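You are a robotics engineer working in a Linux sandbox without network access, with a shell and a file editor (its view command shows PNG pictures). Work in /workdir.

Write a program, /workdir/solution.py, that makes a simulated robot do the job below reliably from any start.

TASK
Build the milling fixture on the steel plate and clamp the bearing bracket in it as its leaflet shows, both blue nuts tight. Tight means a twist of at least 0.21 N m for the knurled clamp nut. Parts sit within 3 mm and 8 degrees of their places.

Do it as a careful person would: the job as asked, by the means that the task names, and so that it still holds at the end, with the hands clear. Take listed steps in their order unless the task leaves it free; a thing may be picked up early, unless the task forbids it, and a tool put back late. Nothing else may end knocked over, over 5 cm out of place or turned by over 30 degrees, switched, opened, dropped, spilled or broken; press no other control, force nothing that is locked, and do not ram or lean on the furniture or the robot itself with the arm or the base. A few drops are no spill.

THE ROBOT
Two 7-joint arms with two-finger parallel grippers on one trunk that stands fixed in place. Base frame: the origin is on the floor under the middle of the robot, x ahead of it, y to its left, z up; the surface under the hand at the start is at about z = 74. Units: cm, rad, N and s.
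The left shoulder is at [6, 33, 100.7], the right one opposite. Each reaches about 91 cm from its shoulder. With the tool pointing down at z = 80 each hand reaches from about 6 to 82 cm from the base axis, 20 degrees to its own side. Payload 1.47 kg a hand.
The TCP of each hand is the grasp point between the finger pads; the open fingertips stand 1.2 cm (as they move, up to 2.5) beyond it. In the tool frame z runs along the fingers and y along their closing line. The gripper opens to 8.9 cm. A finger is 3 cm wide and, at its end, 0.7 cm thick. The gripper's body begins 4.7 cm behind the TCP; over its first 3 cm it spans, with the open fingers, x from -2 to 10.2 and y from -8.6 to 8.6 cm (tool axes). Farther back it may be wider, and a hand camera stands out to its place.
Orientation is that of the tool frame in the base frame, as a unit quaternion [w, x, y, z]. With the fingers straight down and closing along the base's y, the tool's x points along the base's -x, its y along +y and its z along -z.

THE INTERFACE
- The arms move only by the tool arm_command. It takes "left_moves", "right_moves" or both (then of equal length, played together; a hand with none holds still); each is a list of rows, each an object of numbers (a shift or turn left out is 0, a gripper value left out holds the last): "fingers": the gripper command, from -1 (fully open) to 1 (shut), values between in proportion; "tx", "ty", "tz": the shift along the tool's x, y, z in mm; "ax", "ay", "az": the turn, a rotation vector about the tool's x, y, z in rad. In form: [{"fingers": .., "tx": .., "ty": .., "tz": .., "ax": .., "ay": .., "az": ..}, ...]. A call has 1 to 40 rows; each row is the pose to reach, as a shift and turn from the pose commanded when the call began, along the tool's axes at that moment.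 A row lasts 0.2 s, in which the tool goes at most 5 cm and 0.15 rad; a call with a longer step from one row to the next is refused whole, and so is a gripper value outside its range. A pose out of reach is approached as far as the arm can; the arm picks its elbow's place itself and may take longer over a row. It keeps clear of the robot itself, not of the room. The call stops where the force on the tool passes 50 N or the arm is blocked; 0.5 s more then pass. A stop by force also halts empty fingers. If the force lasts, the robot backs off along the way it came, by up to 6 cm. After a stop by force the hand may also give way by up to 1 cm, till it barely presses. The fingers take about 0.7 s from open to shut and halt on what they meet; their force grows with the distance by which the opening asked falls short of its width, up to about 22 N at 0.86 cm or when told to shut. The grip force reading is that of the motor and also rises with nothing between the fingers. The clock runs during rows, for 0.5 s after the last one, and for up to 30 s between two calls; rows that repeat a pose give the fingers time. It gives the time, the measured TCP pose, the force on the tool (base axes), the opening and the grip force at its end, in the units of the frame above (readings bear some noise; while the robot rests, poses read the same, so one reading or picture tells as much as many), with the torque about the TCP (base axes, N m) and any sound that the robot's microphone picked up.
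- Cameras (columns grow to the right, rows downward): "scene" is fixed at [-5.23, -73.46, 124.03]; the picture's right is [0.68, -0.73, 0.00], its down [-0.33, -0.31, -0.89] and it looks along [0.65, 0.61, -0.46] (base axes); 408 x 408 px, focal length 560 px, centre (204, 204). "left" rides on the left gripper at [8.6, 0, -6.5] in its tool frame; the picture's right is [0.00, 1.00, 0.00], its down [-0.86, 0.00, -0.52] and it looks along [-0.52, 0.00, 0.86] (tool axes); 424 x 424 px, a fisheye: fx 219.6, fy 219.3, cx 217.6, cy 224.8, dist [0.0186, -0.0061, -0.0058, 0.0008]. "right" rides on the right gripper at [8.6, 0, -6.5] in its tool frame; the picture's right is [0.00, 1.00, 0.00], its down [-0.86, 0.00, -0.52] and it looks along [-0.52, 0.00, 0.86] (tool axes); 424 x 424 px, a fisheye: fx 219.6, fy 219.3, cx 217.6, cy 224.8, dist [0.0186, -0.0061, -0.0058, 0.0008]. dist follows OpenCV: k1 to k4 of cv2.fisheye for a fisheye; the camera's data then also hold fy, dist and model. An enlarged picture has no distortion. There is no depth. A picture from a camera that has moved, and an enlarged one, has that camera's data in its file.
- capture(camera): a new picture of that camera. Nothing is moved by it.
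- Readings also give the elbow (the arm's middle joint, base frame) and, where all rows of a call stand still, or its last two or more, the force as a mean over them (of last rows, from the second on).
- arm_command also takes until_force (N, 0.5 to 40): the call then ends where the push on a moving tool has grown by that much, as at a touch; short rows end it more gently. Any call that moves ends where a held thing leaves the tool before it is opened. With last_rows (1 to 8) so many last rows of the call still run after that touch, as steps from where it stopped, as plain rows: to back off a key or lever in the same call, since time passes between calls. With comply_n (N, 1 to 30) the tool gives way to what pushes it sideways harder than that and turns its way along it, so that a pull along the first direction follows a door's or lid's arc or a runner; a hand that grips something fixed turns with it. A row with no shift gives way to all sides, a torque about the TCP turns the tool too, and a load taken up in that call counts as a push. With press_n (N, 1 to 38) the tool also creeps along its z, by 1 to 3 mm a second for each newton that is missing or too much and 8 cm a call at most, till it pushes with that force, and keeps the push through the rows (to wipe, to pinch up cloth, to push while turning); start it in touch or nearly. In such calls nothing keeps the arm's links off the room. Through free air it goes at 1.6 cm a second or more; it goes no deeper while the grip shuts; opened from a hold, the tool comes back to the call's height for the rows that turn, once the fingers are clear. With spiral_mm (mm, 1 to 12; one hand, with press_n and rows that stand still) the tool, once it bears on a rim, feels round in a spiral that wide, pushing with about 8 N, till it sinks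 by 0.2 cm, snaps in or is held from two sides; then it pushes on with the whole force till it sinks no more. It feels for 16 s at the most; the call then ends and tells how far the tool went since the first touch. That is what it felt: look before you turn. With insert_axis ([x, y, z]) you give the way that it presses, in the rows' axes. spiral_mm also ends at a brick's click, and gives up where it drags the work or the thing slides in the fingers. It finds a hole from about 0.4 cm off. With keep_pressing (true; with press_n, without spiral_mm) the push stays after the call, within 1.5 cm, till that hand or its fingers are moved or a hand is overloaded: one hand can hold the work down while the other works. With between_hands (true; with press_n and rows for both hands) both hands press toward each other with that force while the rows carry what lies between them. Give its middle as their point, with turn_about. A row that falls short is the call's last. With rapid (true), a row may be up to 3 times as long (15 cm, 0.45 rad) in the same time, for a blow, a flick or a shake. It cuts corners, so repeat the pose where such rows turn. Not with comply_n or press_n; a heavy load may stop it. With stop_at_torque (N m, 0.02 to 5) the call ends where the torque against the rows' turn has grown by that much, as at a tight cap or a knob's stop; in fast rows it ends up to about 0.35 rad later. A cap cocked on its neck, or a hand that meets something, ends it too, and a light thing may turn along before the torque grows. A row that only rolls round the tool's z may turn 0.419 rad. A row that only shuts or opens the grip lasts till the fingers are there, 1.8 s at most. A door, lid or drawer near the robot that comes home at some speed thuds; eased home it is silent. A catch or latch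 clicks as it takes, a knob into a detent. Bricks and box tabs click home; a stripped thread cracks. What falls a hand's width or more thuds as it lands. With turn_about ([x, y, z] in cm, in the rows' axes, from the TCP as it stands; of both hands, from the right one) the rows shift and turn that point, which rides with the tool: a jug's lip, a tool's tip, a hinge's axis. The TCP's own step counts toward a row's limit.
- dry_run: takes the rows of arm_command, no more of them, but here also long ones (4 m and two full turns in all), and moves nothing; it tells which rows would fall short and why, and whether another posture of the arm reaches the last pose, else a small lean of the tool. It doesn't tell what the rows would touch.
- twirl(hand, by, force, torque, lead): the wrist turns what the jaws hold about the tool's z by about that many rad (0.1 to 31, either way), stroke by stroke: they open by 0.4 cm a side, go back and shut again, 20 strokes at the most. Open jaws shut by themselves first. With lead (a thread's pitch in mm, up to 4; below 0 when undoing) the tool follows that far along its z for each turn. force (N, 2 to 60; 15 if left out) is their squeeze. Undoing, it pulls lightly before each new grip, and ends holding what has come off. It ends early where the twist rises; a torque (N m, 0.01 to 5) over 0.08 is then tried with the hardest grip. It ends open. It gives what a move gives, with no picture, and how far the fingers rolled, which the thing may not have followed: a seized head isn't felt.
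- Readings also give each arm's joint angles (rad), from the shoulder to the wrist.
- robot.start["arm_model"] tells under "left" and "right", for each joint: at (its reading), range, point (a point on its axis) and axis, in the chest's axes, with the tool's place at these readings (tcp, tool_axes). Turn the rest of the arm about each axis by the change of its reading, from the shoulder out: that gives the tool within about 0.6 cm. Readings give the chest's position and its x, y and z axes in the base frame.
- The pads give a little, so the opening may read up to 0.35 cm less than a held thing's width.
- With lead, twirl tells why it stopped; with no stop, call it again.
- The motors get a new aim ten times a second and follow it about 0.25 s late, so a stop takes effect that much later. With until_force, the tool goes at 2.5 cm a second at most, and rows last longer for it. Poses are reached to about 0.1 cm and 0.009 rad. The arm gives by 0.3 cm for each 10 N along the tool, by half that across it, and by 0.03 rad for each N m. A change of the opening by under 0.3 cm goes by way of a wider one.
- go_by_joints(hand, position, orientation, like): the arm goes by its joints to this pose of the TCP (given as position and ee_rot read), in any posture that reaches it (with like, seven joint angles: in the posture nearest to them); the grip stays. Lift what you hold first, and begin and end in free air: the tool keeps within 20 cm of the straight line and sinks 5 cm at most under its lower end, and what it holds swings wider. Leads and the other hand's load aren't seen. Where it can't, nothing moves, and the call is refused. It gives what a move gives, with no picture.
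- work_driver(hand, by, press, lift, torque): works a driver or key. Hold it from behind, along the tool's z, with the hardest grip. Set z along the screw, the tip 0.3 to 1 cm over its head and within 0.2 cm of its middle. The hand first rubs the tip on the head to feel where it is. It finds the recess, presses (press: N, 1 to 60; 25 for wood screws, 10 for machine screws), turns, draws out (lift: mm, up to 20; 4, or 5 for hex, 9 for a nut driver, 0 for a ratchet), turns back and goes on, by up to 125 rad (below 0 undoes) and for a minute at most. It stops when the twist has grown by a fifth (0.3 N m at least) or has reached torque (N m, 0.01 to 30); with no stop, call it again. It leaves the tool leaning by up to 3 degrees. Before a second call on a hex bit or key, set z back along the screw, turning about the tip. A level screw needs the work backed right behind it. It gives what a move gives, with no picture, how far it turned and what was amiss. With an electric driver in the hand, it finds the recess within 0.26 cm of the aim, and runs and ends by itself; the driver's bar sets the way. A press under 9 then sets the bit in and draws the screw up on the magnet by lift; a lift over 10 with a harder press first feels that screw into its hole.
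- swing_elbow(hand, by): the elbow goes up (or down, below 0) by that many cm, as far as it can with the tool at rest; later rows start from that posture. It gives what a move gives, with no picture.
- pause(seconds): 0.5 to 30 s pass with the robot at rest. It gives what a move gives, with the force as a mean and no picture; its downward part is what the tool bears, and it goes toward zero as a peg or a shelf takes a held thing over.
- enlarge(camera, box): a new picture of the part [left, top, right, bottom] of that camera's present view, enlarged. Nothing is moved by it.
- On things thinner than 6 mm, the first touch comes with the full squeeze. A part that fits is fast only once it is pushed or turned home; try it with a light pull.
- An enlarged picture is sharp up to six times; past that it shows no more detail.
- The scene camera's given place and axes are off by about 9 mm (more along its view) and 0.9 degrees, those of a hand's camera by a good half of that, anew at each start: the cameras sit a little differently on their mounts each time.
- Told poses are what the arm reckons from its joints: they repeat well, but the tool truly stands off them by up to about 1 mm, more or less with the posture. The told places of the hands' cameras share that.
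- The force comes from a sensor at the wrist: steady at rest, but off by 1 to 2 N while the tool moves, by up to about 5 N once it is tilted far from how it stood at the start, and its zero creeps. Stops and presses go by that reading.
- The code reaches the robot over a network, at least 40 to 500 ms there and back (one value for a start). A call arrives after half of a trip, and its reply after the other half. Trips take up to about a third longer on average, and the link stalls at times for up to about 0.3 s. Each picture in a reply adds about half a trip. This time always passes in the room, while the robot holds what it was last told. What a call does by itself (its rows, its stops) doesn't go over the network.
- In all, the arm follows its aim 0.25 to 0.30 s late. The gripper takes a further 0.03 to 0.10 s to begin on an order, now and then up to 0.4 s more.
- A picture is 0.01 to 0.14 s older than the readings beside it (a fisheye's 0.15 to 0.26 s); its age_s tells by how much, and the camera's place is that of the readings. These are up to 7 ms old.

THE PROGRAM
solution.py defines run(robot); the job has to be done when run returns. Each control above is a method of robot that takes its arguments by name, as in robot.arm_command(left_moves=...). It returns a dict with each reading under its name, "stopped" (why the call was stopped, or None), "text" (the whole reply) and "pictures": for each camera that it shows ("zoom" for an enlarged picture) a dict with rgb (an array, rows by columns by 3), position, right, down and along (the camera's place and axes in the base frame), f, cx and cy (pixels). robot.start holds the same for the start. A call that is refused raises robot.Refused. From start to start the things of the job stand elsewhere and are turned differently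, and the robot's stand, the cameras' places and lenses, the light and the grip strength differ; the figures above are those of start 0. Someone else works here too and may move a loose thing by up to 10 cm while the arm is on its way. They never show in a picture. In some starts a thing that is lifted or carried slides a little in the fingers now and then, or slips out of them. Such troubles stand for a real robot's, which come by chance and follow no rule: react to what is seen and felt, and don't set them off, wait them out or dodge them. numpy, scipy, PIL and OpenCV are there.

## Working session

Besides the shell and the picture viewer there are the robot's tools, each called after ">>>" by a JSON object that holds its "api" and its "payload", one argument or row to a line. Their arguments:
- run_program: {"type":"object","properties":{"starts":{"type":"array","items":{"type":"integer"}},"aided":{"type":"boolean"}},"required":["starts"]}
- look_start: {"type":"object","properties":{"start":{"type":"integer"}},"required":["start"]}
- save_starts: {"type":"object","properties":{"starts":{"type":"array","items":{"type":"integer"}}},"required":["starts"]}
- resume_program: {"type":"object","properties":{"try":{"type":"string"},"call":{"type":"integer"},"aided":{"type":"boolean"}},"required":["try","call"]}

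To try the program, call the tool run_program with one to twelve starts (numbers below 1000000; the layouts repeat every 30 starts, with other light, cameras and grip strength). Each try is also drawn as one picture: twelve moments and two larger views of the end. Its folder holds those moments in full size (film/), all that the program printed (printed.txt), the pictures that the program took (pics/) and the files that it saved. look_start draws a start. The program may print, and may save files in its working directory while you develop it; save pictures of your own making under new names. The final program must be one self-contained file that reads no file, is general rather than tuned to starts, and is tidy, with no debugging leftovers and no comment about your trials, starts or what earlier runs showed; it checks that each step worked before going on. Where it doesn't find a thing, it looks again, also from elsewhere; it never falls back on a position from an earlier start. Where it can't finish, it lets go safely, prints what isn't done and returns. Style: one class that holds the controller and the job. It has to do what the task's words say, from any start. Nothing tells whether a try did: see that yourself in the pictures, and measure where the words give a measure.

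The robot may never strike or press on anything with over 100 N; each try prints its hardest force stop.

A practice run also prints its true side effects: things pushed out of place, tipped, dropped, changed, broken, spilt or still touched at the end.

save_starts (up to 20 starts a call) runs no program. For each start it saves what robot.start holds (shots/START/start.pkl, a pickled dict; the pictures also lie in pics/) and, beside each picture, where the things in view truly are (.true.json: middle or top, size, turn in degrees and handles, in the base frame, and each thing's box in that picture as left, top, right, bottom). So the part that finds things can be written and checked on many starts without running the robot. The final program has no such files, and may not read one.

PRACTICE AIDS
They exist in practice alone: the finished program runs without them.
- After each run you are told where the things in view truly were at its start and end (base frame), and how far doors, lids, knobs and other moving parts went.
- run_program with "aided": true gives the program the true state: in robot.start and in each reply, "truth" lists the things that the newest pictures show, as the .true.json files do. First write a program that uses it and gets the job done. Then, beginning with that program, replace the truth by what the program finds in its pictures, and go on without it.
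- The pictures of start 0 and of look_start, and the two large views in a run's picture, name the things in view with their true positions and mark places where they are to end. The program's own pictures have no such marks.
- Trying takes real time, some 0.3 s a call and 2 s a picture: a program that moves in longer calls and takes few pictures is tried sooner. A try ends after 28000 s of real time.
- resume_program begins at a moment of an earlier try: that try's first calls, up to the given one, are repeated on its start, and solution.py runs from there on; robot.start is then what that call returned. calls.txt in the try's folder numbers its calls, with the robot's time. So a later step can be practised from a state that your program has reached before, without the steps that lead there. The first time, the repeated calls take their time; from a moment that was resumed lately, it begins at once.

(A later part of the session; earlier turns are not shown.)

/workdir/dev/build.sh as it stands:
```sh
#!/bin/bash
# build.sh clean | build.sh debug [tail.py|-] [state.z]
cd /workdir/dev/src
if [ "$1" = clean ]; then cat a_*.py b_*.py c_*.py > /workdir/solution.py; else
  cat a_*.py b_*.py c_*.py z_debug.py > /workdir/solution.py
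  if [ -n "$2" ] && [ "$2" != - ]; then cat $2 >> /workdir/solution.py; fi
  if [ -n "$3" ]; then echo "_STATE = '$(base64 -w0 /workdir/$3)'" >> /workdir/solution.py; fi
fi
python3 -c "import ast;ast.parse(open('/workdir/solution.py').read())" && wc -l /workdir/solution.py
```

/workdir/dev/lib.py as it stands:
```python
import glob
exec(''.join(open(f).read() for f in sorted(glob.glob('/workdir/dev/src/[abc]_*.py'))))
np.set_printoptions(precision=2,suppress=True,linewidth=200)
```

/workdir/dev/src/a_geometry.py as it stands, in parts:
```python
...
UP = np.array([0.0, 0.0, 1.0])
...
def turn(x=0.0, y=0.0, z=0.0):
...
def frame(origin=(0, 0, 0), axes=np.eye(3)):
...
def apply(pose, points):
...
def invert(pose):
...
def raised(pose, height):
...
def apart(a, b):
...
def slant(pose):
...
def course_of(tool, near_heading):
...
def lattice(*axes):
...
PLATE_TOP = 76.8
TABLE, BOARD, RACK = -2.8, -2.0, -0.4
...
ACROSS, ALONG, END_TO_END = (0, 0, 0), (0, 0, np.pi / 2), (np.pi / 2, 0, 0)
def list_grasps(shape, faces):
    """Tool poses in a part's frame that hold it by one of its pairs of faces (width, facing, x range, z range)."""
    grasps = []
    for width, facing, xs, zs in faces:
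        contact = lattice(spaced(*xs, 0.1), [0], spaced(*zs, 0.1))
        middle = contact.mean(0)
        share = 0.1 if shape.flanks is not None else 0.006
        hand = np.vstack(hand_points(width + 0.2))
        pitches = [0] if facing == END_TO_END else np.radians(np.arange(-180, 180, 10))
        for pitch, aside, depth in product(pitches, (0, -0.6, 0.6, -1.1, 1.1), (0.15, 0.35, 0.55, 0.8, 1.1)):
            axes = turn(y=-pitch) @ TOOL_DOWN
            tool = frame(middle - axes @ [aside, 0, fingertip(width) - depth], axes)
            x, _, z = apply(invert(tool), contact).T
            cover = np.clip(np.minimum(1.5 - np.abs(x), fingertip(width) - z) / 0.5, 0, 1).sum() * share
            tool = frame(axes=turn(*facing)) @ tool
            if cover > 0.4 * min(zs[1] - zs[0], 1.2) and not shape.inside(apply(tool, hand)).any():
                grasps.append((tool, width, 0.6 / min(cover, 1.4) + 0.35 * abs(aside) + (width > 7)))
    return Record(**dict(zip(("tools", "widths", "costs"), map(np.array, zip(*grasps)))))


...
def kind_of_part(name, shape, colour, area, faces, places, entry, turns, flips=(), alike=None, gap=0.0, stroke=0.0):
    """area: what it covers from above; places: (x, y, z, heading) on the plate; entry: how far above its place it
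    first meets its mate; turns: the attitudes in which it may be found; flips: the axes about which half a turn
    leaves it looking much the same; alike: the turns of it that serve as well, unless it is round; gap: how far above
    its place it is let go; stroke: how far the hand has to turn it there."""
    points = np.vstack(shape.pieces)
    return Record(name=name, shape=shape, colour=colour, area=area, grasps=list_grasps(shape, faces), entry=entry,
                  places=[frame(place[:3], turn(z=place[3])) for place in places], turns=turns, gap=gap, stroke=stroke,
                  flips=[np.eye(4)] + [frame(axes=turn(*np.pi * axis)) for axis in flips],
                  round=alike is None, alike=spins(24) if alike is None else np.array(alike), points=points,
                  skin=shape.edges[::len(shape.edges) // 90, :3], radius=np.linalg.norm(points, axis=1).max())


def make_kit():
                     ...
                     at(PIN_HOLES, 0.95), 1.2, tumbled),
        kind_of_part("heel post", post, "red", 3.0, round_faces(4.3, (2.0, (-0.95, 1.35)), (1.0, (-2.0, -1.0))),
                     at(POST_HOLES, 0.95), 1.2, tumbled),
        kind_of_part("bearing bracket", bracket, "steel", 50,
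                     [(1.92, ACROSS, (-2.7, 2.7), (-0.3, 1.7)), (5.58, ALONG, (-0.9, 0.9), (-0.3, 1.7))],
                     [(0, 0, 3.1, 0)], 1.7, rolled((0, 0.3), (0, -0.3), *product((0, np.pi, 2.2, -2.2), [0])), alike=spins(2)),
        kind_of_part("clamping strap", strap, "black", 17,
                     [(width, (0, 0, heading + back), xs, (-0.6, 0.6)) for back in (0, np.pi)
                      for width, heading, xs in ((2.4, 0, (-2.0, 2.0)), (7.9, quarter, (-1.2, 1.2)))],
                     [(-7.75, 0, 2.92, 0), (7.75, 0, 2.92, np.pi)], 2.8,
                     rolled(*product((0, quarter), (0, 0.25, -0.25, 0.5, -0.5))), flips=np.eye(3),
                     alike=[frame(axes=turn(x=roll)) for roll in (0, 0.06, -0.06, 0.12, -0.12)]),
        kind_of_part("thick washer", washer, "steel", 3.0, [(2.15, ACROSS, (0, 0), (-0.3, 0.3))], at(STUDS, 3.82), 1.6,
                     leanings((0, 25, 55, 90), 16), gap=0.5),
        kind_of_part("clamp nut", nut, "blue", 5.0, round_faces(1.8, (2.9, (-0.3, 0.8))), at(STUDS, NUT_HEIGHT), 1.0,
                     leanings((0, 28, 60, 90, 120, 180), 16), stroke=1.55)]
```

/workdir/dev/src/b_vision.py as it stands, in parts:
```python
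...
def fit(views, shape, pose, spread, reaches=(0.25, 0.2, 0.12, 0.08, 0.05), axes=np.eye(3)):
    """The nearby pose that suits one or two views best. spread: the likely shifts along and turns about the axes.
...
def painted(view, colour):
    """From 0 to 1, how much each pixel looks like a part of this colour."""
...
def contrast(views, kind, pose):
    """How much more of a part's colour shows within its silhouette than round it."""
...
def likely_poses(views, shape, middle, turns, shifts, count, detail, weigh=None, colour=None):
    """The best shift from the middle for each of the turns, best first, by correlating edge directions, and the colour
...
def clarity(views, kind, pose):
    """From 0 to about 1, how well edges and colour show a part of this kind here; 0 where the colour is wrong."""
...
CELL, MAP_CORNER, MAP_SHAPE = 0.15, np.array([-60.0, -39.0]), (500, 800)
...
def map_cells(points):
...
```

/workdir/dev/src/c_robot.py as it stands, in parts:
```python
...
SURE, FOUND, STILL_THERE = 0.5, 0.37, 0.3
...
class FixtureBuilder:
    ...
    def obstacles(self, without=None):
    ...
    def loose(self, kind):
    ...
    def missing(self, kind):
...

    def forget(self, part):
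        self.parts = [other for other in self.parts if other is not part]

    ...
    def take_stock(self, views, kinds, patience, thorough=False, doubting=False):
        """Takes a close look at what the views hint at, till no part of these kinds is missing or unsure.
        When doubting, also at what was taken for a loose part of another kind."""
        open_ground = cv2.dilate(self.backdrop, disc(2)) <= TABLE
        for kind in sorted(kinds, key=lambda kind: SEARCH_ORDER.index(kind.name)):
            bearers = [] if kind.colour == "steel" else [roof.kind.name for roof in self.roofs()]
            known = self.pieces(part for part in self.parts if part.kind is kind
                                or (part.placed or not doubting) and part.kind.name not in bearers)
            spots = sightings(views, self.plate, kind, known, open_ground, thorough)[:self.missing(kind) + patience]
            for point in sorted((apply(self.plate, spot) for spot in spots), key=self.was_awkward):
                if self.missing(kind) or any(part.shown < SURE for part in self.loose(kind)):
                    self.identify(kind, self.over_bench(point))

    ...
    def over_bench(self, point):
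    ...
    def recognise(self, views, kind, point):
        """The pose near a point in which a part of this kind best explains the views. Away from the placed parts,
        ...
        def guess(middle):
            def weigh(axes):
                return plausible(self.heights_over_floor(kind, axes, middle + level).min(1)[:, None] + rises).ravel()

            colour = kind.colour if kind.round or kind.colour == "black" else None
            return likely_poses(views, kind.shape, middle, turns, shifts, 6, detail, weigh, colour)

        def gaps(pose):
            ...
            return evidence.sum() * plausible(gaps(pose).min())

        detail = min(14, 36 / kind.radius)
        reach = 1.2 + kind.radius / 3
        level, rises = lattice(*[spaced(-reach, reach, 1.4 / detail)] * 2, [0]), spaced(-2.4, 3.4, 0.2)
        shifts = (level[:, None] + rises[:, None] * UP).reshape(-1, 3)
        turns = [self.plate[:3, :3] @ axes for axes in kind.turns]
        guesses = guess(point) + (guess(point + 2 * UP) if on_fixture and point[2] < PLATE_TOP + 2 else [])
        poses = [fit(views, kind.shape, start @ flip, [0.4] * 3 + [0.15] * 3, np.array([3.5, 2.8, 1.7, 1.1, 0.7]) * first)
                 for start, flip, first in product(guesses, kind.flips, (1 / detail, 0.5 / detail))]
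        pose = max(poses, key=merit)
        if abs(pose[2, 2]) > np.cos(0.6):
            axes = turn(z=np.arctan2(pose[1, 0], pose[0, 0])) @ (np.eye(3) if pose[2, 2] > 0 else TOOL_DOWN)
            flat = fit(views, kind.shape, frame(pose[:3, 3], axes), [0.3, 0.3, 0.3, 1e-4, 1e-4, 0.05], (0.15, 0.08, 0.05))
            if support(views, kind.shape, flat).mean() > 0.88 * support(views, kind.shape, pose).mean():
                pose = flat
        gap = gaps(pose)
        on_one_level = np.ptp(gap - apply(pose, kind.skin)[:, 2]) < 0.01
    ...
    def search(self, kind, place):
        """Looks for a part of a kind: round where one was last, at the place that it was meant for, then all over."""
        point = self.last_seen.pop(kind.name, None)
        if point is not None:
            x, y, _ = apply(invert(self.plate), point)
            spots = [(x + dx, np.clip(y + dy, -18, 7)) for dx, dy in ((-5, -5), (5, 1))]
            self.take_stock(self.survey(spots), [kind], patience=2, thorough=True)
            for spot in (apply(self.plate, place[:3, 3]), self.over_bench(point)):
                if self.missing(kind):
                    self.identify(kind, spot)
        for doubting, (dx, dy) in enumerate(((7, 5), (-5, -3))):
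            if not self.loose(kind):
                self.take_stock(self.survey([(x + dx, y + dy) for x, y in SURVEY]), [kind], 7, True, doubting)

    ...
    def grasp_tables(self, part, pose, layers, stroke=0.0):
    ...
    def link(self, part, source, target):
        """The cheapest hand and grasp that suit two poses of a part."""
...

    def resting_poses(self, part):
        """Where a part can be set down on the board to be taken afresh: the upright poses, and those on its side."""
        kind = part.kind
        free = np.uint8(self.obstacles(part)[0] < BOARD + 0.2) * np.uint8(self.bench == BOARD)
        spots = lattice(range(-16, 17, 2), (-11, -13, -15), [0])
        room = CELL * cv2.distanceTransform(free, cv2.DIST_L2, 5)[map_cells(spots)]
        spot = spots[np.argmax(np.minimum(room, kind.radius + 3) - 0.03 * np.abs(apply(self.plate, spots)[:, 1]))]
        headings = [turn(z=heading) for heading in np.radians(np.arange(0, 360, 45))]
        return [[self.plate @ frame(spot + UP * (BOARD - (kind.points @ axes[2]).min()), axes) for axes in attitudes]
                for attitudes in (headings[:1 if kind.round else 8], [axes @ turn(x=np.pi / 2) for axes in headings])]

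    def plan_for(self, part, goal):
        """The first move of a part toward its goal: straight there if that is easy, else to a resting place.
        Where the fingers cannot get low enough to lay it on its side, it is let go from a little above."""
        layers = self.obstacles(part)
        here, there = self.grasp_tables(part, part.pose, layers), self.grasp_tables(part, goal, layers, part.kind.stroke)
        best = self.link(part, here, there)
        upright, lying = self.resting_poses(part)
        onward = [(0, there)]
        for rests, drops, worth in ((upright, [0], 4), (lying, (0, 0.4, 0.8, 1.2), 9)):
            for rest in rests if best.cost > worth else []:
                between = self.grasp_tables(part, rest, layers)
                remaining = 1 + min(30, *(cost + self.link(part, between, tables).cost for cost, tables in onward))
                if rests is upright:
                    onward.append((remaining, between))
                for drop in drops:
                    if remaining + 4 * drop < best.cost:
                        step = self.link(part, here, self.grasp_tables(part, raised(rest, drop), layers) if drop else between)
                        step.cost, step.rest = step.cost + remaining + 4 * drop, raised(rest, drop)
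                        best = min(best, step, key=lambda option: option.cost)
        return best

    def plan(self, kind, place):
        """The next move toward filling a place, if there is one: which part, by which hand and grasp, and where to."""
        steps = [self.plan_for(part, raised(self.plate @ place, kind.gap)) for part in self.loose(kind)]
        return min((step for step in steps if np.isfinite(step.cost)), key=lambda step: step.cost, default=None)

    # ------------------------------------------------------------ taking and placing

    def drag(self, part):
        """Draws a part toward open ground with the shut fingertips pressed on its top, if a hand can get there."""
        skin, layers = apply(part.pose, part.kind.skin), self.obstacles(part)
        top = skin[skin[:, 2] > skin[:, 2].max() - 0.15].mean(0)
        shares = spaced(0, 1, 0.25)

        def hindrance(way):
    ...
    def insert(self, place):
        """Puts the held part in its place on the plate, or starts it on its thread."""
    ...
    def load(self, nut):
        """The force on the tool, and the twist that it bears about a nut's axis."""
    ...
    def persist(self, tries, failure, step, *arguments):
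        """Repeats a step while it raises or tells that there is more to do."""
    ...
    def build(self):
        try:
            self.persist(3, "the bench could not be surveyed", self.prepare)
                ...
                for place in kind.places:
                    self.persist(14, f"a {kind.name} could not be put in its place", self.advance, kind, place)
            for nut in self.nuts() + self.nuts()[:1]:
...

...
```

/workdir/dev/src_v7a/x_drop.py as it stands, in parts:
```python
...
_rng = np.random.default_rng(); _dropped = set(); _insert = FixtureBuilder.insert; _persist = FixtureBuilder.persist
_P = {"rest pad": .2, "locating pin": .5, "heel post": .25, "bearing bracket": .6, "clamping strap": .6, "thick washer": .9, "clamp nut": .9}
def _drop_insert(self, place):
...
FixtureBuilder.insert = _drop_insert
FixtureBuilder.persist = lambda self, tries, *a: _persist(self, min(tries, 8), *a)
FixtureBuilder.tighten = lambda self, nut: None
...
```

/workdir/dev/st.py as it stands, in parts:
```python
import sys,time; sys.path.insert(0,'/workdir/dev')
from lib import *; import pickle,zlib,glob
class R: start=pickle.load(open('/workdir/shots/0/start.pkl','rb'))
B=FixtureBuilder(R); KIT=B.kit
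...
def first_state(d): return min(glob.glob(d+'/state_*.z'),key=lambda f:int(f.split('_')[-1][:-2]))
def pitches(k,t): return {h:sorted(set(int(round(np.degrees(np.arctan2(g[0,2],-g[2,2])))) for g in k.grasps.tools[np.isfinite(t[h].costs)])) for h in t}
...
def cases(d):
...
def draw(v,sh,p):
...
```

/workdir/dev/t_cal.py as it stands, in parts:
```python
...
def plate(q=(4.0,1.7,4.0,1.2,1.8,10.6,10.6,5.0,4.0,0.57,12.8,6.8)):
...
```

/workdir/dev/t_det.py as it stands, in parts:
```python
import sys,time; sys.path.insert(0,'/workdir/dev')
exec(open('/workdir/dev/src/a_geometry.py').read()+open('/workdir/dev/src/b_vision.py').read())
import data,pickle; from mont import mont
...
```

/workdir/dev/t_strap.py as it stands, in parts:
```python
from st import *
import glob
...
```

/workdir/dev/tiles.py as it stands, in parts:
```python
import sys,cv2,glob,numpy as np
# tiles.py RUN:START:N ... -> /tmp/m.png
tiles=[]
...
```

```bash
cd /workdir/dev && cp -r src src_v7b && sed 's#/workdir/dev/src/#/workdir/dev/src_v7b/#' lib.py > lib_b.py && sed 's/from lib import/from lib_b import/' st.py > st_b.py && sed 's/from st import/from st_b import/' t_strap.py > t_strap_b.py && (nice python3 t_strap_b.py '01[467]_start*' > /tmp/s3.txt 2>&1 &) ; grep -n "plan =>\|plan .* => " ../runs/020_start302/log.txt | sed -n 9,16p | cut -c1-220; dev=1; for s in 305 310 304; do grep -n "drag" -B6 ../runs/020_start$s/log.txt | grep -E "arm_command|drag|dry" | cut -c1-230 | head -12; done
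```

```text
218:[ 658 c333] plan post [10.6   0.    0.95] T0 => post[69.64 18.46 76.95] T0 left cost 0.6 w2.0 tool [69.32 18.55 79.07 -0.26  0.17 -0.  ] rest -  cpu1.7
240:[ 692 c350] plan bracket [0.  0.  3.1] T0 => bracket[48.83  3.65 76.5 ] T0 left cost 0.4 w5.6 tool [48.83  3.65 78.27 -0.22 -0.   -0.  ] rest -  cpu0.7
262:[ 727 c367] plan strap [-7.75  0.    2.92] T0 => strap[ 51.45 -34.88  75.36] T0 right cost 1.1 w2.4 tool [ 51.45 -34.88  77.5    1.89  -0.     0.  ] rest -  cpu2.8
277:[ 785 c396] plan strap [-7.75  0.    2.92] T0 => strap[ 41.16 -33.88  75.05] T16 right cost 1.4 w2.4 tool [ 40.5  -33.86  77.3    1.35   0.06  -0.28] rest -  cpu30.1
299:[ 856 c415] plan strap [7.75 0.   2.92] T0 => strap[58.02  6.5  77.38] T180 right cost 15.6 w7.9 tool [57.35  6.67 78.88 -0.25  1.16 -0.  ] rest [49.05  0.96 76.  ] T90  cpu31.9
320:[ 926 c436] plan strap [7.75 0.   2.92] T0 => strap[49.1   1.08 76.06] T89 left cost 8.1 w7.9 tool [48.07  0.06 76.85 -2.35 -0.34  0.01] rest [49.05  0.96 75.4 ] T0  cpu7.2
345:[1010 c465] plan strap [7.75 0.   2.92] T0 => strap[48.83  0.94 75.5 ] T3 right cost 0.9 w2.4 tool [48.71  0.96 77.64  1.57 -0.01 -0.06] rest -  cpu1.6
360:[1069 c492] plan strap [7.75 0.   2.92] T0 => strap[66.83 -9.05 77.38] T0 right cost 4.0 w7.9 tool [67.32 -9.4  78.61 -0.62  0.    0.  ] rest [49.05  0.96 75.4 ] T0  cpu6.9
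296-[ 844 c455]      arm_command {'until_force': 3} -> [74.57 -8.45 80.68] F [-0.6  1.3  0.4] M [-0.19 -0.06 -0.04] w 0.0 g 22.5 | stopped in row 24 (right hand): the force on the tool changed by as mu
297-[ 850 c456]      arm_command {'press_n': 4, 'insert_axis': [-0.19862883640979007, 0.007995122974985253, 0.9800421742736933]} -> [70.91 -6.96 80.52] F [1.1 0.1 3.9] M [-0.22 -0.04 -0.04] w 0.0 g 22.2 | None
298:[ 858 c458] drag strap[73.58 -8.51 77.34] T180 =>   cpu0.3
308-[ 939 c488]      arm_command {'until_force': 3} -> [74.29 -8.45 80.67] F [-0.2  0.6  0.5] M [-0.1   0.   -0.02] w 0.0 g 22.3 | stopped in row 23 (right hand): the force on the tool changed by as mu
309-[ 945 c489]      arm_command {'press_n': 4, 'insert_axis': [-0.19704349739455704, -0.003980676715041557, 0.9803866657331745]} -> [70.26 -8.45 80.23] F [0.4 0.8 2.9] M [-0.23 -0.1  -0.05] w 0.0 g 22.4 | None
310:[ 953 c491] drag strap[73.25 -8.17 77.36] T180 =>   cpu0.2
320-[1035 c521]      arm_command {'until_force': 3} -> [74.24 -8.47 80.69] F [-0.8  1.1  0.3] M [-0.16 -0.09 -0.03] w 0.0 g 16.6 | stopped in row 22 (right hand): the force on the tool changed by as mu
321-[1040 c522]      arm_command {'press_n': 4, 'insert_axis': [-0.1950899882056479, -0.002186806931757819, 0.9807829088933817]} -> [70.21 -8.47 80.23] F [0.9 0.4 2.7] M [-0.17 -0.1  -0.05] w 0.0 g 17.2 | None
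322:[1048 c524] drag strap[73.19 -8.17 77.33] T180 =>   cpu0.4
332-[1130 c554]      arm_command {'until_force': 3} -> [74.14 -8.11 80.67] F [-0.5  1.1 -0.1] M [-0.14 -0.08 -0.03] w 0.0 g 22.4 | stopped in row 24 (right hand): the force on the tool changed by as mu
333-[1135 c555]      arm_command {'press_n': 4, 'insert_axis': [-0.19406124478902947, -0.004869242915781918, 0.9809773309023809]} -> [70.23 -8.15 80.28] F [1.1 0.  3.1] M [-0.18 -0.15 -0.06] w 0.0 g 23.0 | None
334:[1143 c557] drag strap[73.2  -8.14 77.36] T180 =>   cpu0.3
376-[ 991 c540]      arm_command {'until_force': 3} -> [ 77.78 -22.49  80.66] F [ 0.7 -0.1  0.4] M [ 0.01  0.08 -0.02] w 0.0 g 16.8 | stopped in row 23 (right hand): the force on the tool changed by as mu
377-[ 996 c541]      arm_command {'press_n': 4, 'insert_axis': [-0.198019801980198, -3.469446951953614e-18, 0.98019801980198]} -> [ 77.78 -18.4   80.64] F [-0.1 -2.   3.5] M [-0.04  0.09 -0.01] w 0.0 g 16.4 | None
378:[1004 c543] drag strap[ 77.03 -22.27  77.34] T180 =>   cpu0.4
388-[1082 c571]      arm_command {'until_force': 3} -> [ 77.93 -22.01  80.65] F [ 0.5 -0.6  0.3] M [0.07 0.08 0.  ] w 0.0 g 16.5 | stopped in row 22 (right hand): the force on the tool changed by as mu
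389-[1087 c572]      arm_command {'press_n': 4, 'insert_axis': [-0.19978559614073055, -0.001980035640641538, 0.9798376370774674]} -> [ 77.9  -17.95  80.65] F [-0.1 -2.4  3.3] M [-0.03  0.08  0.01] w 0.0 g 16.2 | None
390:[1095 c574] drag strap[ 77.17 -21.77  77.25] T180 =>   cpu0.3
398-[1156 c596]      arm_command {'until_force': 3} -> [ 78.13 -20.93  80.65] F [ 0.4 -0.5  0.7] M [ 0.04  0.08 -0.01] w 0.0 g 16.1 | stopped in row 23 (right hand): the force on the tool changed by as mu
399-[1161 c597]      arm_command {'press_n': 4, 'insert_axis': [-0.19978559614073055, -0.001980035640641538, 0.9798376370774674]} -> [ 78.1  -16.96  80.64] F [ 0.2 -2.3  3.4] M [0.01 0.11 0.  ] w 0.0 g 15.8 | None
400:[1169 c599] drag strap[ 77.35 -20.76  77.32] T180 =>   cpu0.4
408-[1231 c621]      arm_command {'until_force': 3} -> [ 78.16 -19.67  80.64] F [ 0.2 -0.9  0.6] M [ 0.07  0.11 -0.01] w 0.0 g 16.3 | stopped in row 22 (right hand): the force on the tool changed by as mu
409-[1236 c622]      arm_command {'press_n': 4, 'insert_axis': [-0.1974298714935747, -0.005940297014850746, 0.9802990149507476]} -> [ 78.13 -15.65  80.46] F [ 0.4 -0.9  2.3] M [0.04 0.13 0.  ] w 0.0 g 15.9 | None
410:[1244 c624] drag strap[ 77.35 -20.19  77.19] T180 =>   cpu0.4
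205-[ 822 c476]      arm_command {'until_force': 3} -> [84.63 -5.65 78.27] F [-0.5  0.6 -0.5] M [-0.05 -0.16 -0.1 ] w 0.0 g 22.6 | stopped in row 22 (right hand): the force on the tool changed by as mu
206-[ 827 c477]      arm_command {'press_n': 4, 'insert_axis': [-0.7150235351728413, -0.0010673275836223183, 0.6990995672726185]} -> [80.91 -5.66 76.78] F [3.3 0.6 3.8] M [-0.12 -0.29 -0.17] w 0.0 g 22.5 | None
207:[ 835 c479] drag pin[85.41 -6.01 74.75] T91 =>   cpu0.3
218-[ 898 c510]      arm_command {'until_force': 3} -> [84.37 -5.87 78.34] F [-0.7  0.8 -0.2] M [-0.05 -0.13 -0.12] w 0.0 g 21.5 | stopped in row 23 (right hand): the force on the tool changed by as mu
219-[ 903 c511]      arm_command {'press_n': 4, 'insert_axis': [-0.6453997891582532, -0.0034326796705747287, 0.7638372397734752]} -> [80.58 -5.88 76.85] F [2.  0.2 4.4] M [-0.03 -0.19 -0.11] w 0.0 g 20.9 | None
220:[ 910 c513] drag pin[84.78 -5.99 74.76] T90 =>   cpu0.4
231-[ 974 c543]      arm_command {'until_force': 3} -> [83.81 -5.64 78.36] F [-0.3  0.7 -0.7] M [-0.07 -0.09 -0.1 ] w 0.0 g 21.9 | stopped in row 24 (right hand): the force on the tool changed by as mu
232-[ 980 c544]      arm_command {'press_n': 4, 'insert_axis': [-0.5616371232742465, -0.00017200034400068065, 0.8273836547673097]} -> [80.05 -5.68 76.88] F [2.9 0.  3.9] M [-0.05 -0.18 -0.08] w 0.0 g 22.7 | None
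233:[ 987 c546] drag pin[83.99 -5.91 74.76] T90 =>   cpu0.4
242-[1041 c570]      arm_command {'until_force': 3} -> [83.34 -5.58 78.36] F [-0.2  0.5 -0.3] M [-0.03 -0.05 -0.04] w 0.0 g 17.0 | stopped in row 24 (right hand): the force on the tool changed by as mu
243-[1046 c571]      arm_command {'press_n': 4, 'insert_axis': [-0.48301849828730664, -0.00585124406404583, 0.8755905968288936]} -> [79.29 -5.47 77.36] F [-1.3  1.2  2.6] M [-0.05 -0.08 -0.06] w 0.0 g 16.7 | None
244:[1054 c573] drag pin[83.32 -5.92 74.75] T90 =>   cpu0.4
```

```bash
cd /workdir/dev && python3 - <<'EOF'
p='src/c_robot.py'; s=open(p).read()
old=s[s.index('    def resting_poses(self'):s.index('    # ------------------------------------------------------------ taking and placing')]
new='''    def resting_poses(self, part):
        """Where a part can be set down on the board to be taken afresh: upright, on its side, so little tilted that
        it falls upright, and as it lies now if that is elsewhere."""
        kind = part.kind
        free = np.uint8(self.obstacles(part)[0] < BOARD + 0.2) * np.uint8(self.bench == BOARD)
        spots = lattice(range(-16, 17, 2), (-11, -13, -15), [0])
        room = CELL * cv2.distanceTransform(free, cv2.DIST_L2, 5)[map_cells(spots)]
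        spot = spots[np.argmax(np.minimum(room, kind.radius + 3) - 0.03 * np.abs(apply(self.plate, spots)[:, 1]))]
        headings = [turn(z=heading) for heading in np.radians(np.arange(0, 360, 45))]
        now = invert(self.plate) @ part.pose
        squat, elsewhere = kind.points[:, 2].max() < 0.7 * kind.radius, np.linalg.norm((now[:3, 3] - spot)[:2]) > 4
        return [[self.plate @ frame(spot + UP * (BOARD - (kind.points @ axes[2]).min()), axes) for axes in attitudes]
                for attitudes in (headings[:1 if kind.round else 8], [axes @ turn(x=np.pi / 2) for axes in headings],
                                  [axes @ turn(x=tilt) for axes in headings for tilt in (0.6, -0.6) if squat],
                                  [axes @ now[:3, :3] for axes in headings if elsewhere])]

    def plan_for(self, part, goal):
        """The first move of a part toward its goal: straight there if that is easy, else to a resting place.
        Where the fingers cannot get low enough to lay it down, it is let go from a little above."""
        layers = self.obstacles(part)
        here, there = self.grasp_tables(part, part.pose, layers), self.grasp_tables(part, goal, layers, part.kind.stroke)
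        best = self.link(part, here, there)
        upright, lying, tilted, unchanged = self.resting_poses(part)
        onward = [(0, there)]
        for rests, drops, worth, at_worst in ((upright, [0], 4, 30), (lying, (0, 0.4, 0.8, 1.2), 9, 30),
                                              (tilted, (0, 0.4), 20, 15), (unchanged, (0, 0.4), 30, 40)):
            for rest in rests if best.cost > worth else []:
                between = self.grasp_tables(part, rest, layers)
                remaining = 1 + min(at_worst, *(cost + self.link(part, between, tables).cost for cost, tables in onward))
                if rests is upright:
                    onward.append((remaining, between))
                for drop in drops:
                    if remaining + 4 * drop < best.cost:
                        step = self.link(part, here, self.grasp_tables(part, raised(rest, drop), layers) if drop else between)
                        step.cost, step.rest = step.cost + remaining + 4 * drop, raised(rest, drop)
                        best = min(best, step, key=lambda option: option.cost)
        return best

    def plan(self, kind, place):
        """The next move toward filling a place, if there is one: which part, by which hand and grasp, and where to.
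        A part that has fallen near the place comes first, as it may be in the way."""
        goal = raised(self.plate @ place, kind.gap)
        steps = [step for step in (self.plan_for(part, goal) for part in self.loose(kind)) if np.isfinite(step.cost)]
        return min(steps, key=lambda step: (apart(step.part.pose, goal) > 2 * kind.radius + 3, step.cost), default=None)

'''
s=s.replace(old,new)
s=s.replace("""        upright, lying = self.resting_poses(part)
        for drop, rest in product((0, 0.5, 1.2), [*upright, part.origin, *lying]):""","""        upright, lying = self.resting_poses(part)[:2]
        for drop, rest in product((0, 0.5, 1.2), [*upright, part.origin, *lying]):""")
open(p,'w').write(s)
EOF
cat > t_chain.py <<'EOF'
from st import *
def last_state(d): return max(glob.glob(d+'/state_*.z'),key=lambda f:int(f.split('_')[-1][:-2]))
def chain(kind,pose,place):
    B.parts=[p for p in B.parts if p.placed or p.kind is not kind]; B.barred=[]
    part=Record(kind=kind,pose=pose,shown=.8,placed=False,twist=0); B.parts.append(part)
    for i in range(6):
        t=time.process_time(); st=B.plan(kind,place)
        if st is None: print('   none; here',pitches(kind,B.grasp_tables(part,part.pose,B.obstacles(part)))); return
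        print('  ',part.pose[:3,3],'T%.0f'%np.degrees(slant(part.pose)),st.hand,'cost %.1f w%.1f'%(st.cost,st.width),course_of(st.tool,0)[3:],'->',course_of(st.target,0)[3:],'goal' if st.rest is None else (st.rest[:3,3],round(np.degrees(slant(st.rest)))),'cpu %.0f'%(time.process_time()-t),flush=True)
        if st.rest is None: return
        p=st.rest.copy(); a=np.degrees(slant(p))
        tgt=0 if a<50 else 180 if a>150 else a if kind.name.startswith('bear') else 90
        if not kind.round and tgt==90:
            y=p[:3,1]; ax=np.cross(y,UP*np.sign(y[2])); p[:3,:3]=turn(*ax/(np.linalg.norm(ax)+1e-9)*np.arcsin(np.linalg.norm(ax)))@p[:3,:3]
        else:
            ax=np.cross(p[:3,2],UP); ax/=np.linalg.norm(ax)+1e-9; p[:3,:3]=turn(*ax*np.radians(a-tgt))@p[:3,:3]
        p[2,3]=PLATE_TOP+BOARD-(kind.points@p[2,:3]).min(); part.pose=p
if __name__=='__main__':
  for s,n,pi,redo in [(305,74,1,0),(310,96,1,0),(301,165,1,0),(309,91,0,0),(303,101,1,1),(308,88,1,1),(307,84,0,1)]:
    d=f'/workdir/runs/020_start{s}'; load(last_state(d)); c=[c for c in cases(d) if c['n']==n][0]
    pose=B.recognise(c['get'](),c['k'],c['point']) if redo else c['pose']
    print(s,c['kind']); chain(c['k'],pose,c['k'].places[pi])
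EOF
python3 t_chain.py 2>&1 | sed 's/array//g'
```

```text
305 clamping strap
   [73.57 -8.52 77.35] T180 right cost 42.1 w2.4 [-0.89  0.17  0.  ] -> [0.68 0.17 0.  ] (([54.03,  0.2 , 75.41]), 180) cpu 70
   [54.03  0.2  75.4 ] T180 left cost 15.7 w7.9 [-0.89  1.05 -0.  ] -> [-1.58 -0.52  0.  ] (([54.03,  0.2 , 76.41]), 90) cpu 31
   [54.03  0.2  76.  ] T90 right cost 8.2 w7.9 [ 1.56 -0.35 -0.  ] -> [-0.01  1.16 -0.  ] (([54.03,  0.2 , 75.41]), 0) cpu 8
   [54.03  0.2  75.4 ] T0 right cost 0.6 w2.4 [ 1.56 -0.    0.  ] -> [ 1.56 -0.    0.  ] goal cpu 2
310 clamping strap
   [ 77.02 -22.27  77.31] T180 right cost 42.8 w2.4 [ 1.58  0.17 -0.  ] -> [ 0.8   0.17 -0.  ] (([59.03, -3.01, 75.39]), 180) cpu 69
   [59.03 -3.01 75.4 ] T180 right cost 18.9 w7.9 [-0.77 -0.29  0.  ] -> [ 1.57  1.1  -0.  ] (([59.03, -3.01, 76.39]), 90) cpu 29
   [59.03 -3.01 76.  ] T90 right cost 8.2 w7.9 [ 1.57 -0.35 -0.  ] -> [-0.01  1.16 -0.  ] (([59.03, -3.01, 75.39]), 0) cpu 7
   [59.03 -3.01 75.4 ] T0 right cost 0.7 w2.4 [ 1.57 -0.    0.  ] -> [ 1.57 -0.    0.  ] goal cpu 1
301 thick washer
   [ 57.21 -19.66  75.88] T91 right cost 5.4 w2.1 [-0.2   0.88  0.  ] -> [ 0.78 -0.1   0.  ] (([52.05, -0.04, 75.66]), 34) cpu 25
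   [52.05 -0.04 75.1 ] T0 right cost 3.2 w2.1 [0.52 0.   0.  ] -> [ 0.26 -0.    0.  ] goal cpu 1
309 bearing bracket
   none; here {'right': [], 'left': []}
303 clamping strap
   [59.32 -0.43 79.47] T81 right cost 9.7 w7.9 [ 2.62 -0.17 -0.4 ] -> [ 0.    1.16 -0.  ] (([48.86, -0.91, 75.4 ]), 0) cpu 14
   [48.86 -0.91 75.4 ] T0 left cost 1.0 w2.4 [-1.57 -0.    0.  ] -> [ 1.57 -0.    0.  ] goal cpu 2
308 clamping strap
   none; here {'right': [], 'left': []}
307 clamping strap
   [65.03 -1.28 79.75] T0 right cost 4.7 w7.9 [-0.06  0.   -0.  ] -> [-0. -0.  0.] (([54.02, -0.13, 75.39]), 0) cpu 6
   [54.02 -0.13 75.4 ] T0 right cost 0.7 w2.4 [ 1.57 -0.    0.  ] -> [ 1.57 -0.    0.  ] goal cpu 2
```

```bash
cd /workdir/dev && python3 - <<'EOF'
p='src/a_geometry.py'; s=open(p).read()
s=s.replace("""        share = 0.1 if shape.flanks is not None else 0.006
""","""        share = 0.1 if is_round else 0.006
""")
s=s.replace("""    grasps = []
    for width, facing, xs, zs in faces:""","""    grasps, is_round = [], shape.flanks is not None
    for width, facing, xs, zs in faces:""")
s=s.replace("pitches = [0] if facing == END_TO_END else","pitches = [0] if is_round and facing == END_TO_END else")
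s=s.replace("""                      for width, heading, xs in ((2.4, 0, (-2.0, 2.0)), (7.9, quarter, (-1.2, 1.2)))],
""","""                      for width, heading, xs in ((2.4, 0, (-2.0, 2.0)), (7.9, quarter, (-1.2, 1.2)))]
                     + [(1.2, (roll, 0, 0), (-2.0, 2.0), (-1.2, 1.2)) for roll in (quarter, -quarter)],
""")
open(p,'w').write(s)
EOF
cat > t_chain2.py <<'EOF'
from t_chain import *
print([(k.name,len(k.grasps.costs)) for k in KIT])
for s,n,pi,redo in [(308,88,1,1),(303,101,1,1)]:
    d=f'/workdir/runs/020_start{s}'; load(last_state(d)); c=[c for c in cases(d) if c['n']==n][0]
    pose=B.recognise(c['get'](),c['k'],c['point']) if redo else c['pose']
    print(s,c['kind']); chain(c['k'],pose,c['k'].places[pi])
d=f'/workdir/runs/020_start309'; load(last_state(d)); c=[c for c in cases(d) if c['n']==91][0]
for uv,h in (((0,-13),0),((0,-13),1.5),((18,3),0)):
    p=invert(B.plate)@c['pose']; p[:3,:3]=turn(z=h)@p[:3,:3]; p[:3,3]=(*uv,p[2,3]+.8); print(uv,h); chain(c['k'],B.plate@p,c['k'].places[0])
EOF
python3 t_chain2.py 2>&1 | sed 's/array//g'; wc -l /tmp/s3.txt; awk '$8>0.4 || $12>5' /tmp/s3.txt
```

```text
[('rest pad', 938), ('locating pin', 1111), ('heel post', 972), ('bearing bracket', 668), ('clamping strap', 5126), ('thick washer', 758), ('clamp nut', 814)]
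308 clamping strap
   [70.52 15.53 77.44] T101 left cost 42.1 w1.2 [-1.16  0.08 -0.19] -> [-0.38  0.08 -0.19] (([54.03,  0.07, 77.6 ]), 101) cpu 106
   [54.03  0.07 76.  ] T90 right cost 7.5 w7.9 [ 1.22 -0.52 -0.  ] -> [-0.78  0.45 -0.  ] (([54.03,  0.07, 75.98]), 34) cpu 95
   [54.03  0.07 75.4 ] T0 right cost 0.9 w2.4 [ 0.79 -0.    0.  ] -> [-1.57 -0.    0.  ] goal cpu 2
303 clamping strap
   [59.32 -0.43 79.47] T81 right cost 9.7 w7.9 [ 2.62 -0.17 -0.4 ] -> [ 0.    1.16 -0.  ] (([48.86, -0.91, 75.4 ]), 0) cpu 21
   [48.86 -0.91 75.4 ] T0 left cost 1.0 w2.4 [-1.57 -0.    0.  ] -> [ 1.57 -0.    0.  ] goal cpu 2
(0, -13) 0
   [ 54.06 -12.74  76.64] T126 right cost 4.6 w5.6 [0.04 1.15 0.  ] -> [ 3.14 -1.05  0.  ] goal cpu 3
(0, -13) 1.5
   [ 54.06 -12.74  76.64] T126 right cost 4.4 w5.6 [-1.6  -0.45 -0.  ] -> [ 1.57  0.17 -0.  ] (([54.09, -2.74, 77.61]), 90) cpu 3
   [54.09 -2.74 77.6 ] T90 right cost 2.0 w5.6 [ 1.57 -0.7  -0.  ] -> [-0.    0.87  0.  ] goal cpu 0
(18, 3) 0
   [ 70.01 -30.79  76.64] T126 right cost 5.2 w5.6 [0.05 0.28 0.  ] -> [-0.79 -0.35  0.  ] (([54.09, -2.74, 77.61]), 90) cpu 3
   [54.09 -2.74 77.6 ] T90 right cost 2.1 w5.6 [ 2.35 -0.7   0.  ] -> [-0.    0.87  0.  ] goal cpu 0
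58 /tmp/s3.txt
014_start138 7 off 0.6 old 0.10 new 0.48 T20 trueT0 dang 20 clar 0.50 weak 0.30 cpu 14
```

```bash
cd /workdir/dev && cat > t_one.py <<'EOF'
from st import *
d='/workdir/runs/'+sys.argv[1]; load(first_state(d)); B.parts=[]
c=[c for c in cases(d) if c['n']==int(sys.argv[2])][0]; vs=c['get'](); k=c['k']; B.plate=c['plate']
import lib
G=B.recognise.__func__.__globals__; lp=G['likely_poses']
def lp2(*a,**kw):
    r=lp(*a,**kw)
    for p in r: print('guess',p[:3,3]-c['pose'][:3,3],Rotation.from_matrix(c['pose'][:3,:3].T@p[:3,:3]).as_euler('ZYX',degrees=True))
    return r
G['likely_poses']=lp2
p=B.recognise(vs,k,c['point']); print(c['point'],c['pose'][:3,3],p[:3,3],[ (clarity(vs,k,q),contrast(vs,k,q)) for q in (c['pose'],p)])
cv2.imwrite('/tmp/m.png',np.hstack([draw(v,k.shape,p) for v in vs]+[np.uint8(255*painted(vs[0],k.colour))[...,None].repeat(3,2)]))
EOF
python3 t_one.py 014_start138 7
```

```text
guess [ 0.09 -0.4  -0.2 ] [178.02   0.    -0.  ]
guess [-0.23 -0.07  0.2 ] [178.02   0.   -20.05]
guess [-0.23  0.74 -0.2 ] [-175.98    0.     -0.  ]
guess [ 0.09 -0.24  0.8 ] [178.02 -14.32  -0.  ]
guess [-0.07 -0.07  0.6 ] [178.02   0.    20.05]
guess [ 0.09 -0.4   1.  ] [-175.98  -14.32   -0.  ]
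[39.84 -2.37 75.  ] [39.42 -1.81 74.6 ] [39.22 -1.89 75.04] [(np.float64(0.7772461741180601), np.float32(0.5593583)), (np.float64(0.49681415008910906), np.float32(0.43684626))]
```

View /tmp/m.png

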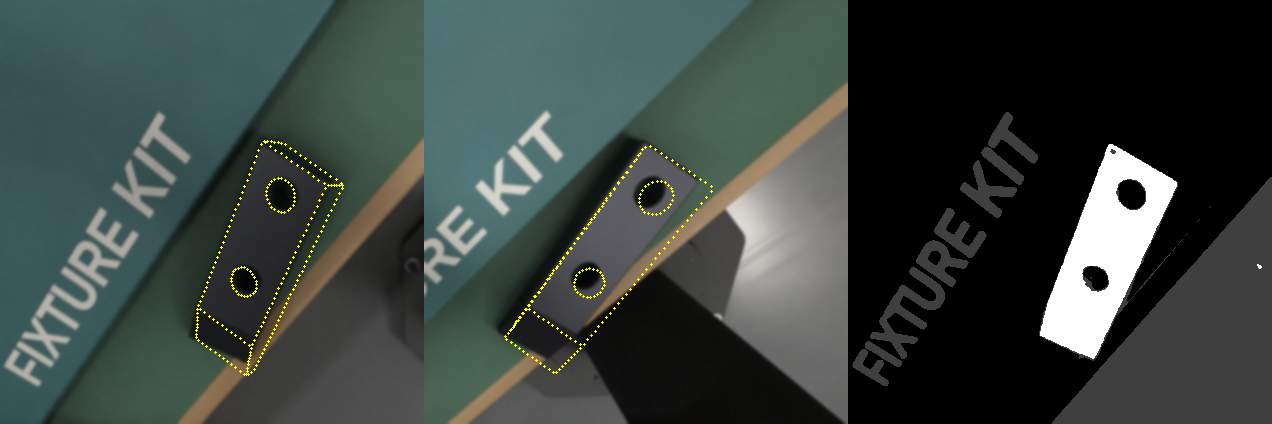

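```bash
cd /workdir/dev && pkill -f t_strap_b.py; awk '$8>0.4 || $12>5' /tmp/s3.txt; wc -l /tmp/s3.txt; python3 - <<'EOF'
p='src/a_geometry.py'; s=open(p).read()
s=s.replace("flips=[np.eye(4)] + [frame(axes=turn(*np.pi * axis)) for axis in flips],","flips=[np.eye(3)] + [turn(*np.pi * axis) for axis in flips],")
open(p,'w').write(s)
p='src/c_robot.py'; s=open(p).read()
s=s.replace("""            return likely_poses(views, kind.shape, middle, turns, shifts, 6, detail, weigh, colour)
""","""            rough = likely_poses(views, kind.shape, middle, turns, shifts, 6, detail, weigh, colour)
            flipped = [pose[:3, :3] @ flip for pose, flip in product(rough, kind.flips)]
            return likely_poses(views, kind.shape, middle, flipped, shifts, 14, detail, weigh, colour)
""")
s=s.replace("""fit(views, kind.shape, start @ flip, [0.4]""","""fit(views, kind.shape, start, [0.4]""")
s=s.replace("for start, flip, first in product(guesses, kind.flips, (1 / detail, 0.5 / detail))]","for start, first in product(guesses, (1 / detail, 0.5 / detail))]")
s=s.replace("""        squat, elsewhere = kind.points[:, 2].max() < 0.7 * kind.radius, np.linalg.norm((now[:3, 3] - spot)[:2]) > 4
        return [[self.plate @ frame(spot + UP * (BOARD - (kind.points @ axes[2]).min()), axes) for axes in attitudes]
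                for attitudes in (headings[:1 if kind.round else 8], [axes @ turn(x=np.pi / 2) for axes in headings],
                                  [axes @ turn(x=tilt) for axes in headings for tilt in (0.6, -0.6) if squat],
                                  [axes @ now[:3, :3] for axes in headings if elsewhere])]
""","""        _, y, z = kind.points.T
        side = z[y < y.min() + 0.05]
        families = (headings[:1 if kind.round else 8],
                    [axes @ turn(x=np.pi / 2) for axes in headings if side.min() < 0 < side.max()],
                    [axes @ turn(x=tilt) for axes in headings for tilt in (0.6, -0.6) if z.max() < 0.7 * kind.radius],
                    [axes @ now[:3, :3] for axes in headings if np.linalg.norm((now[:3, 3] - spot)[:2]) > 4])
        return [[self.plate @ frame(spot + UP * (BOARD - (kind.points @ axes[2]).min()), axes) for axes in attitudes]
                for attitudes in families]
""")
s=s.replace("""        \"\"\"Where a part can be set down on the board to be taken afresh: upright, on its side, so little tilted that
        it falls upright, and as it lies now if that is elsewhere.\"\"\"""","""        \"\"\"Where a part can be set down on the board to be taken afresh: upright; on its side, if it stays so;
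        tilted, if it is squat enough to fall upright from there; and as it lies now, if that is elsewhere.\"\"\"""")
open(p,'w').write(s)
EOF
python3 t_one.py 014_start138 7 | tail -1; python3 - <<'EOF'
import sys; sys.path.insert(0,'/workdir/dev')
from st import *
for k in KIT:
    print(k.name,[len(f) for f in B.resting_poses(Record(kind=k,pose=frame((80,0,77))))])
EOF
rm -rf src_v7b; cp -r src src_v7b; (nice python3 t_strap_b.py '01[467]_start*' > /tmp/s3.txt 2>&1 &); LATE=1 timeout 540 python3 t_strap.py '020_start30[1378]' | awk '{print $1,$2,$8,$9,$10,$14,$16,$18}'
```

```text
014_start138 7 off 0.6 old 0.10 new 0.48 T20 trueT0 dang 20 clar 0.50 weak 0.30 cpu 14
62 /tmp/s3.txt
[39.84 -2.37 75.  ] [39.42 -1.81 74.6 ] [39.42 -1.81 74.6 ] [(np.float64(0.7772461741180601), np.float32(0.5593583)), (np.float64(0.7772461741180603), np.float32(0.5593583))]
rest pad [1, 8, 0, 8]
locating pin [1, 8, 0, 8]
heel post [1, 8, 0, 8]
bearing bracket [8, 0, 16, 8]
clamping strap [8, 8, 16, 8]
thick washer [1, 8, 16, 8]
clamp nut [1, 8, 16, 8]
020_start301 107 0.07 T0 trueT0 0.79 0.63 28
020_start301 108 0.05 T0 trueT0 0.80 0.65 29
020_start301 114 0.06 T0 trueT0 0.92 0.75 14
020_start301 128 0.09 T91 trueT90 0.82 0.69 28
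020_start303 86 0.19 T0 trueT0 0.83 0.70 28
020_start303 87 0.19 T0 trueT0 0.80 0.68 28
020_start303 99 0.21 T0 trueT0 0.78 0.63 15
020_start303 101 0.20 T81 trueT81 0.77 0.67 27
020_start303 102 0.20 T81 trueT81 0.80 0.65 26
020_start303 104 0.30 T86 trueT81 0.54 0.27 27
020_start303 107 0.25 T80 trueT81 0.72 0.59 14
020_start303 109 0.36 T84 trueT81 0.56 0.43 27
020_start303 125 0.25 T80 trueT81 0.74 0.63 27
020_start307 84 0.18 T0 trueT0 0.72 0.53 25
020_start307 106 0.15 T0 trueT0 0.84 0.63 13
020_start307 127 0.13 T0 trueT0 0.68 0.51 26
020_start307 128 0.09 T0 trueT0 0.73 0.55 13
020_start307 130 0.15 T0 trueT0 0.81 0.60 14
020_start308 88 0.31 T101 trueT101 0.69 0.35 26
020_start308 98 0.26 T100 trueT100 0.79 0.37 25
020_start308 101 0.24 T100 trueT100 0.75 0.44 27
```

```bash
cd /workdir/dev && python3 - <<'EOF'
p='src/c_robot.py'; s=open(p).read()
s=s.replace("""    def forget(self, part):""","""    def wanting(self, kind):
        return self.missing(kind) or any(part.shown < SURE for part in self.loose(kind))

    def forget(self, part):""")
s=s.replace("""                if self.missing(kind) or any(part.shown < SURE for part in self.loose(kind)):
""","""                if self.wanting(kind):
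""")
s=s.replace("""            for spot in (apply(self.plate, place[:3, 3]), self.over_bench(point)):
                if self.missing(kind):
""","""            for spot in (self.over_bench(point), *apply(self.plate, place[:3, 3] + lattice((0, 2.7, -2.7), [0], [0]))):
                if self.wanting(kind):
""")
s=s.replace("round where one was last, at the place that it was meant for, then all over","round where one was last, round the place that it was meant for, then all over")
s=s.replace("self.persist(14, ","self.persist(16, ")
open(p,'w').write(s)
p='src/x_drop.py'; s=open(p).read()
s=s.replace('_P = {"rest pad": .2, "locating pin": .5, "heel post": .25, "bearing bracket": .6, "clamping strap": .6, "thick washer": .9, "clamp nut": .9}','_P = {"rest pad": .0, "locating pin": .2, "heel post": .1, "bearing bracket": .5, "clamping strap": .7, "thick washer": .9, "clamp nut": .9}')
s=s.replace("min(tries, 8)","min(tries, 9)")
open(p,'w').write(s)
EOF
sleep 420; wc -l /tmp/s3.txt;  awk '$8>0.3 || $12>5' /tmp/s3.txt
```

```text
67 /tmp/s3.txt
```

```bash
cd /workdir && rm -rf dev/src_v7c && cp -r dev/src dev/src_v7c && dev/build.sh debug x_drop.py
```

```text
1801 /workdir/solution.py
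```

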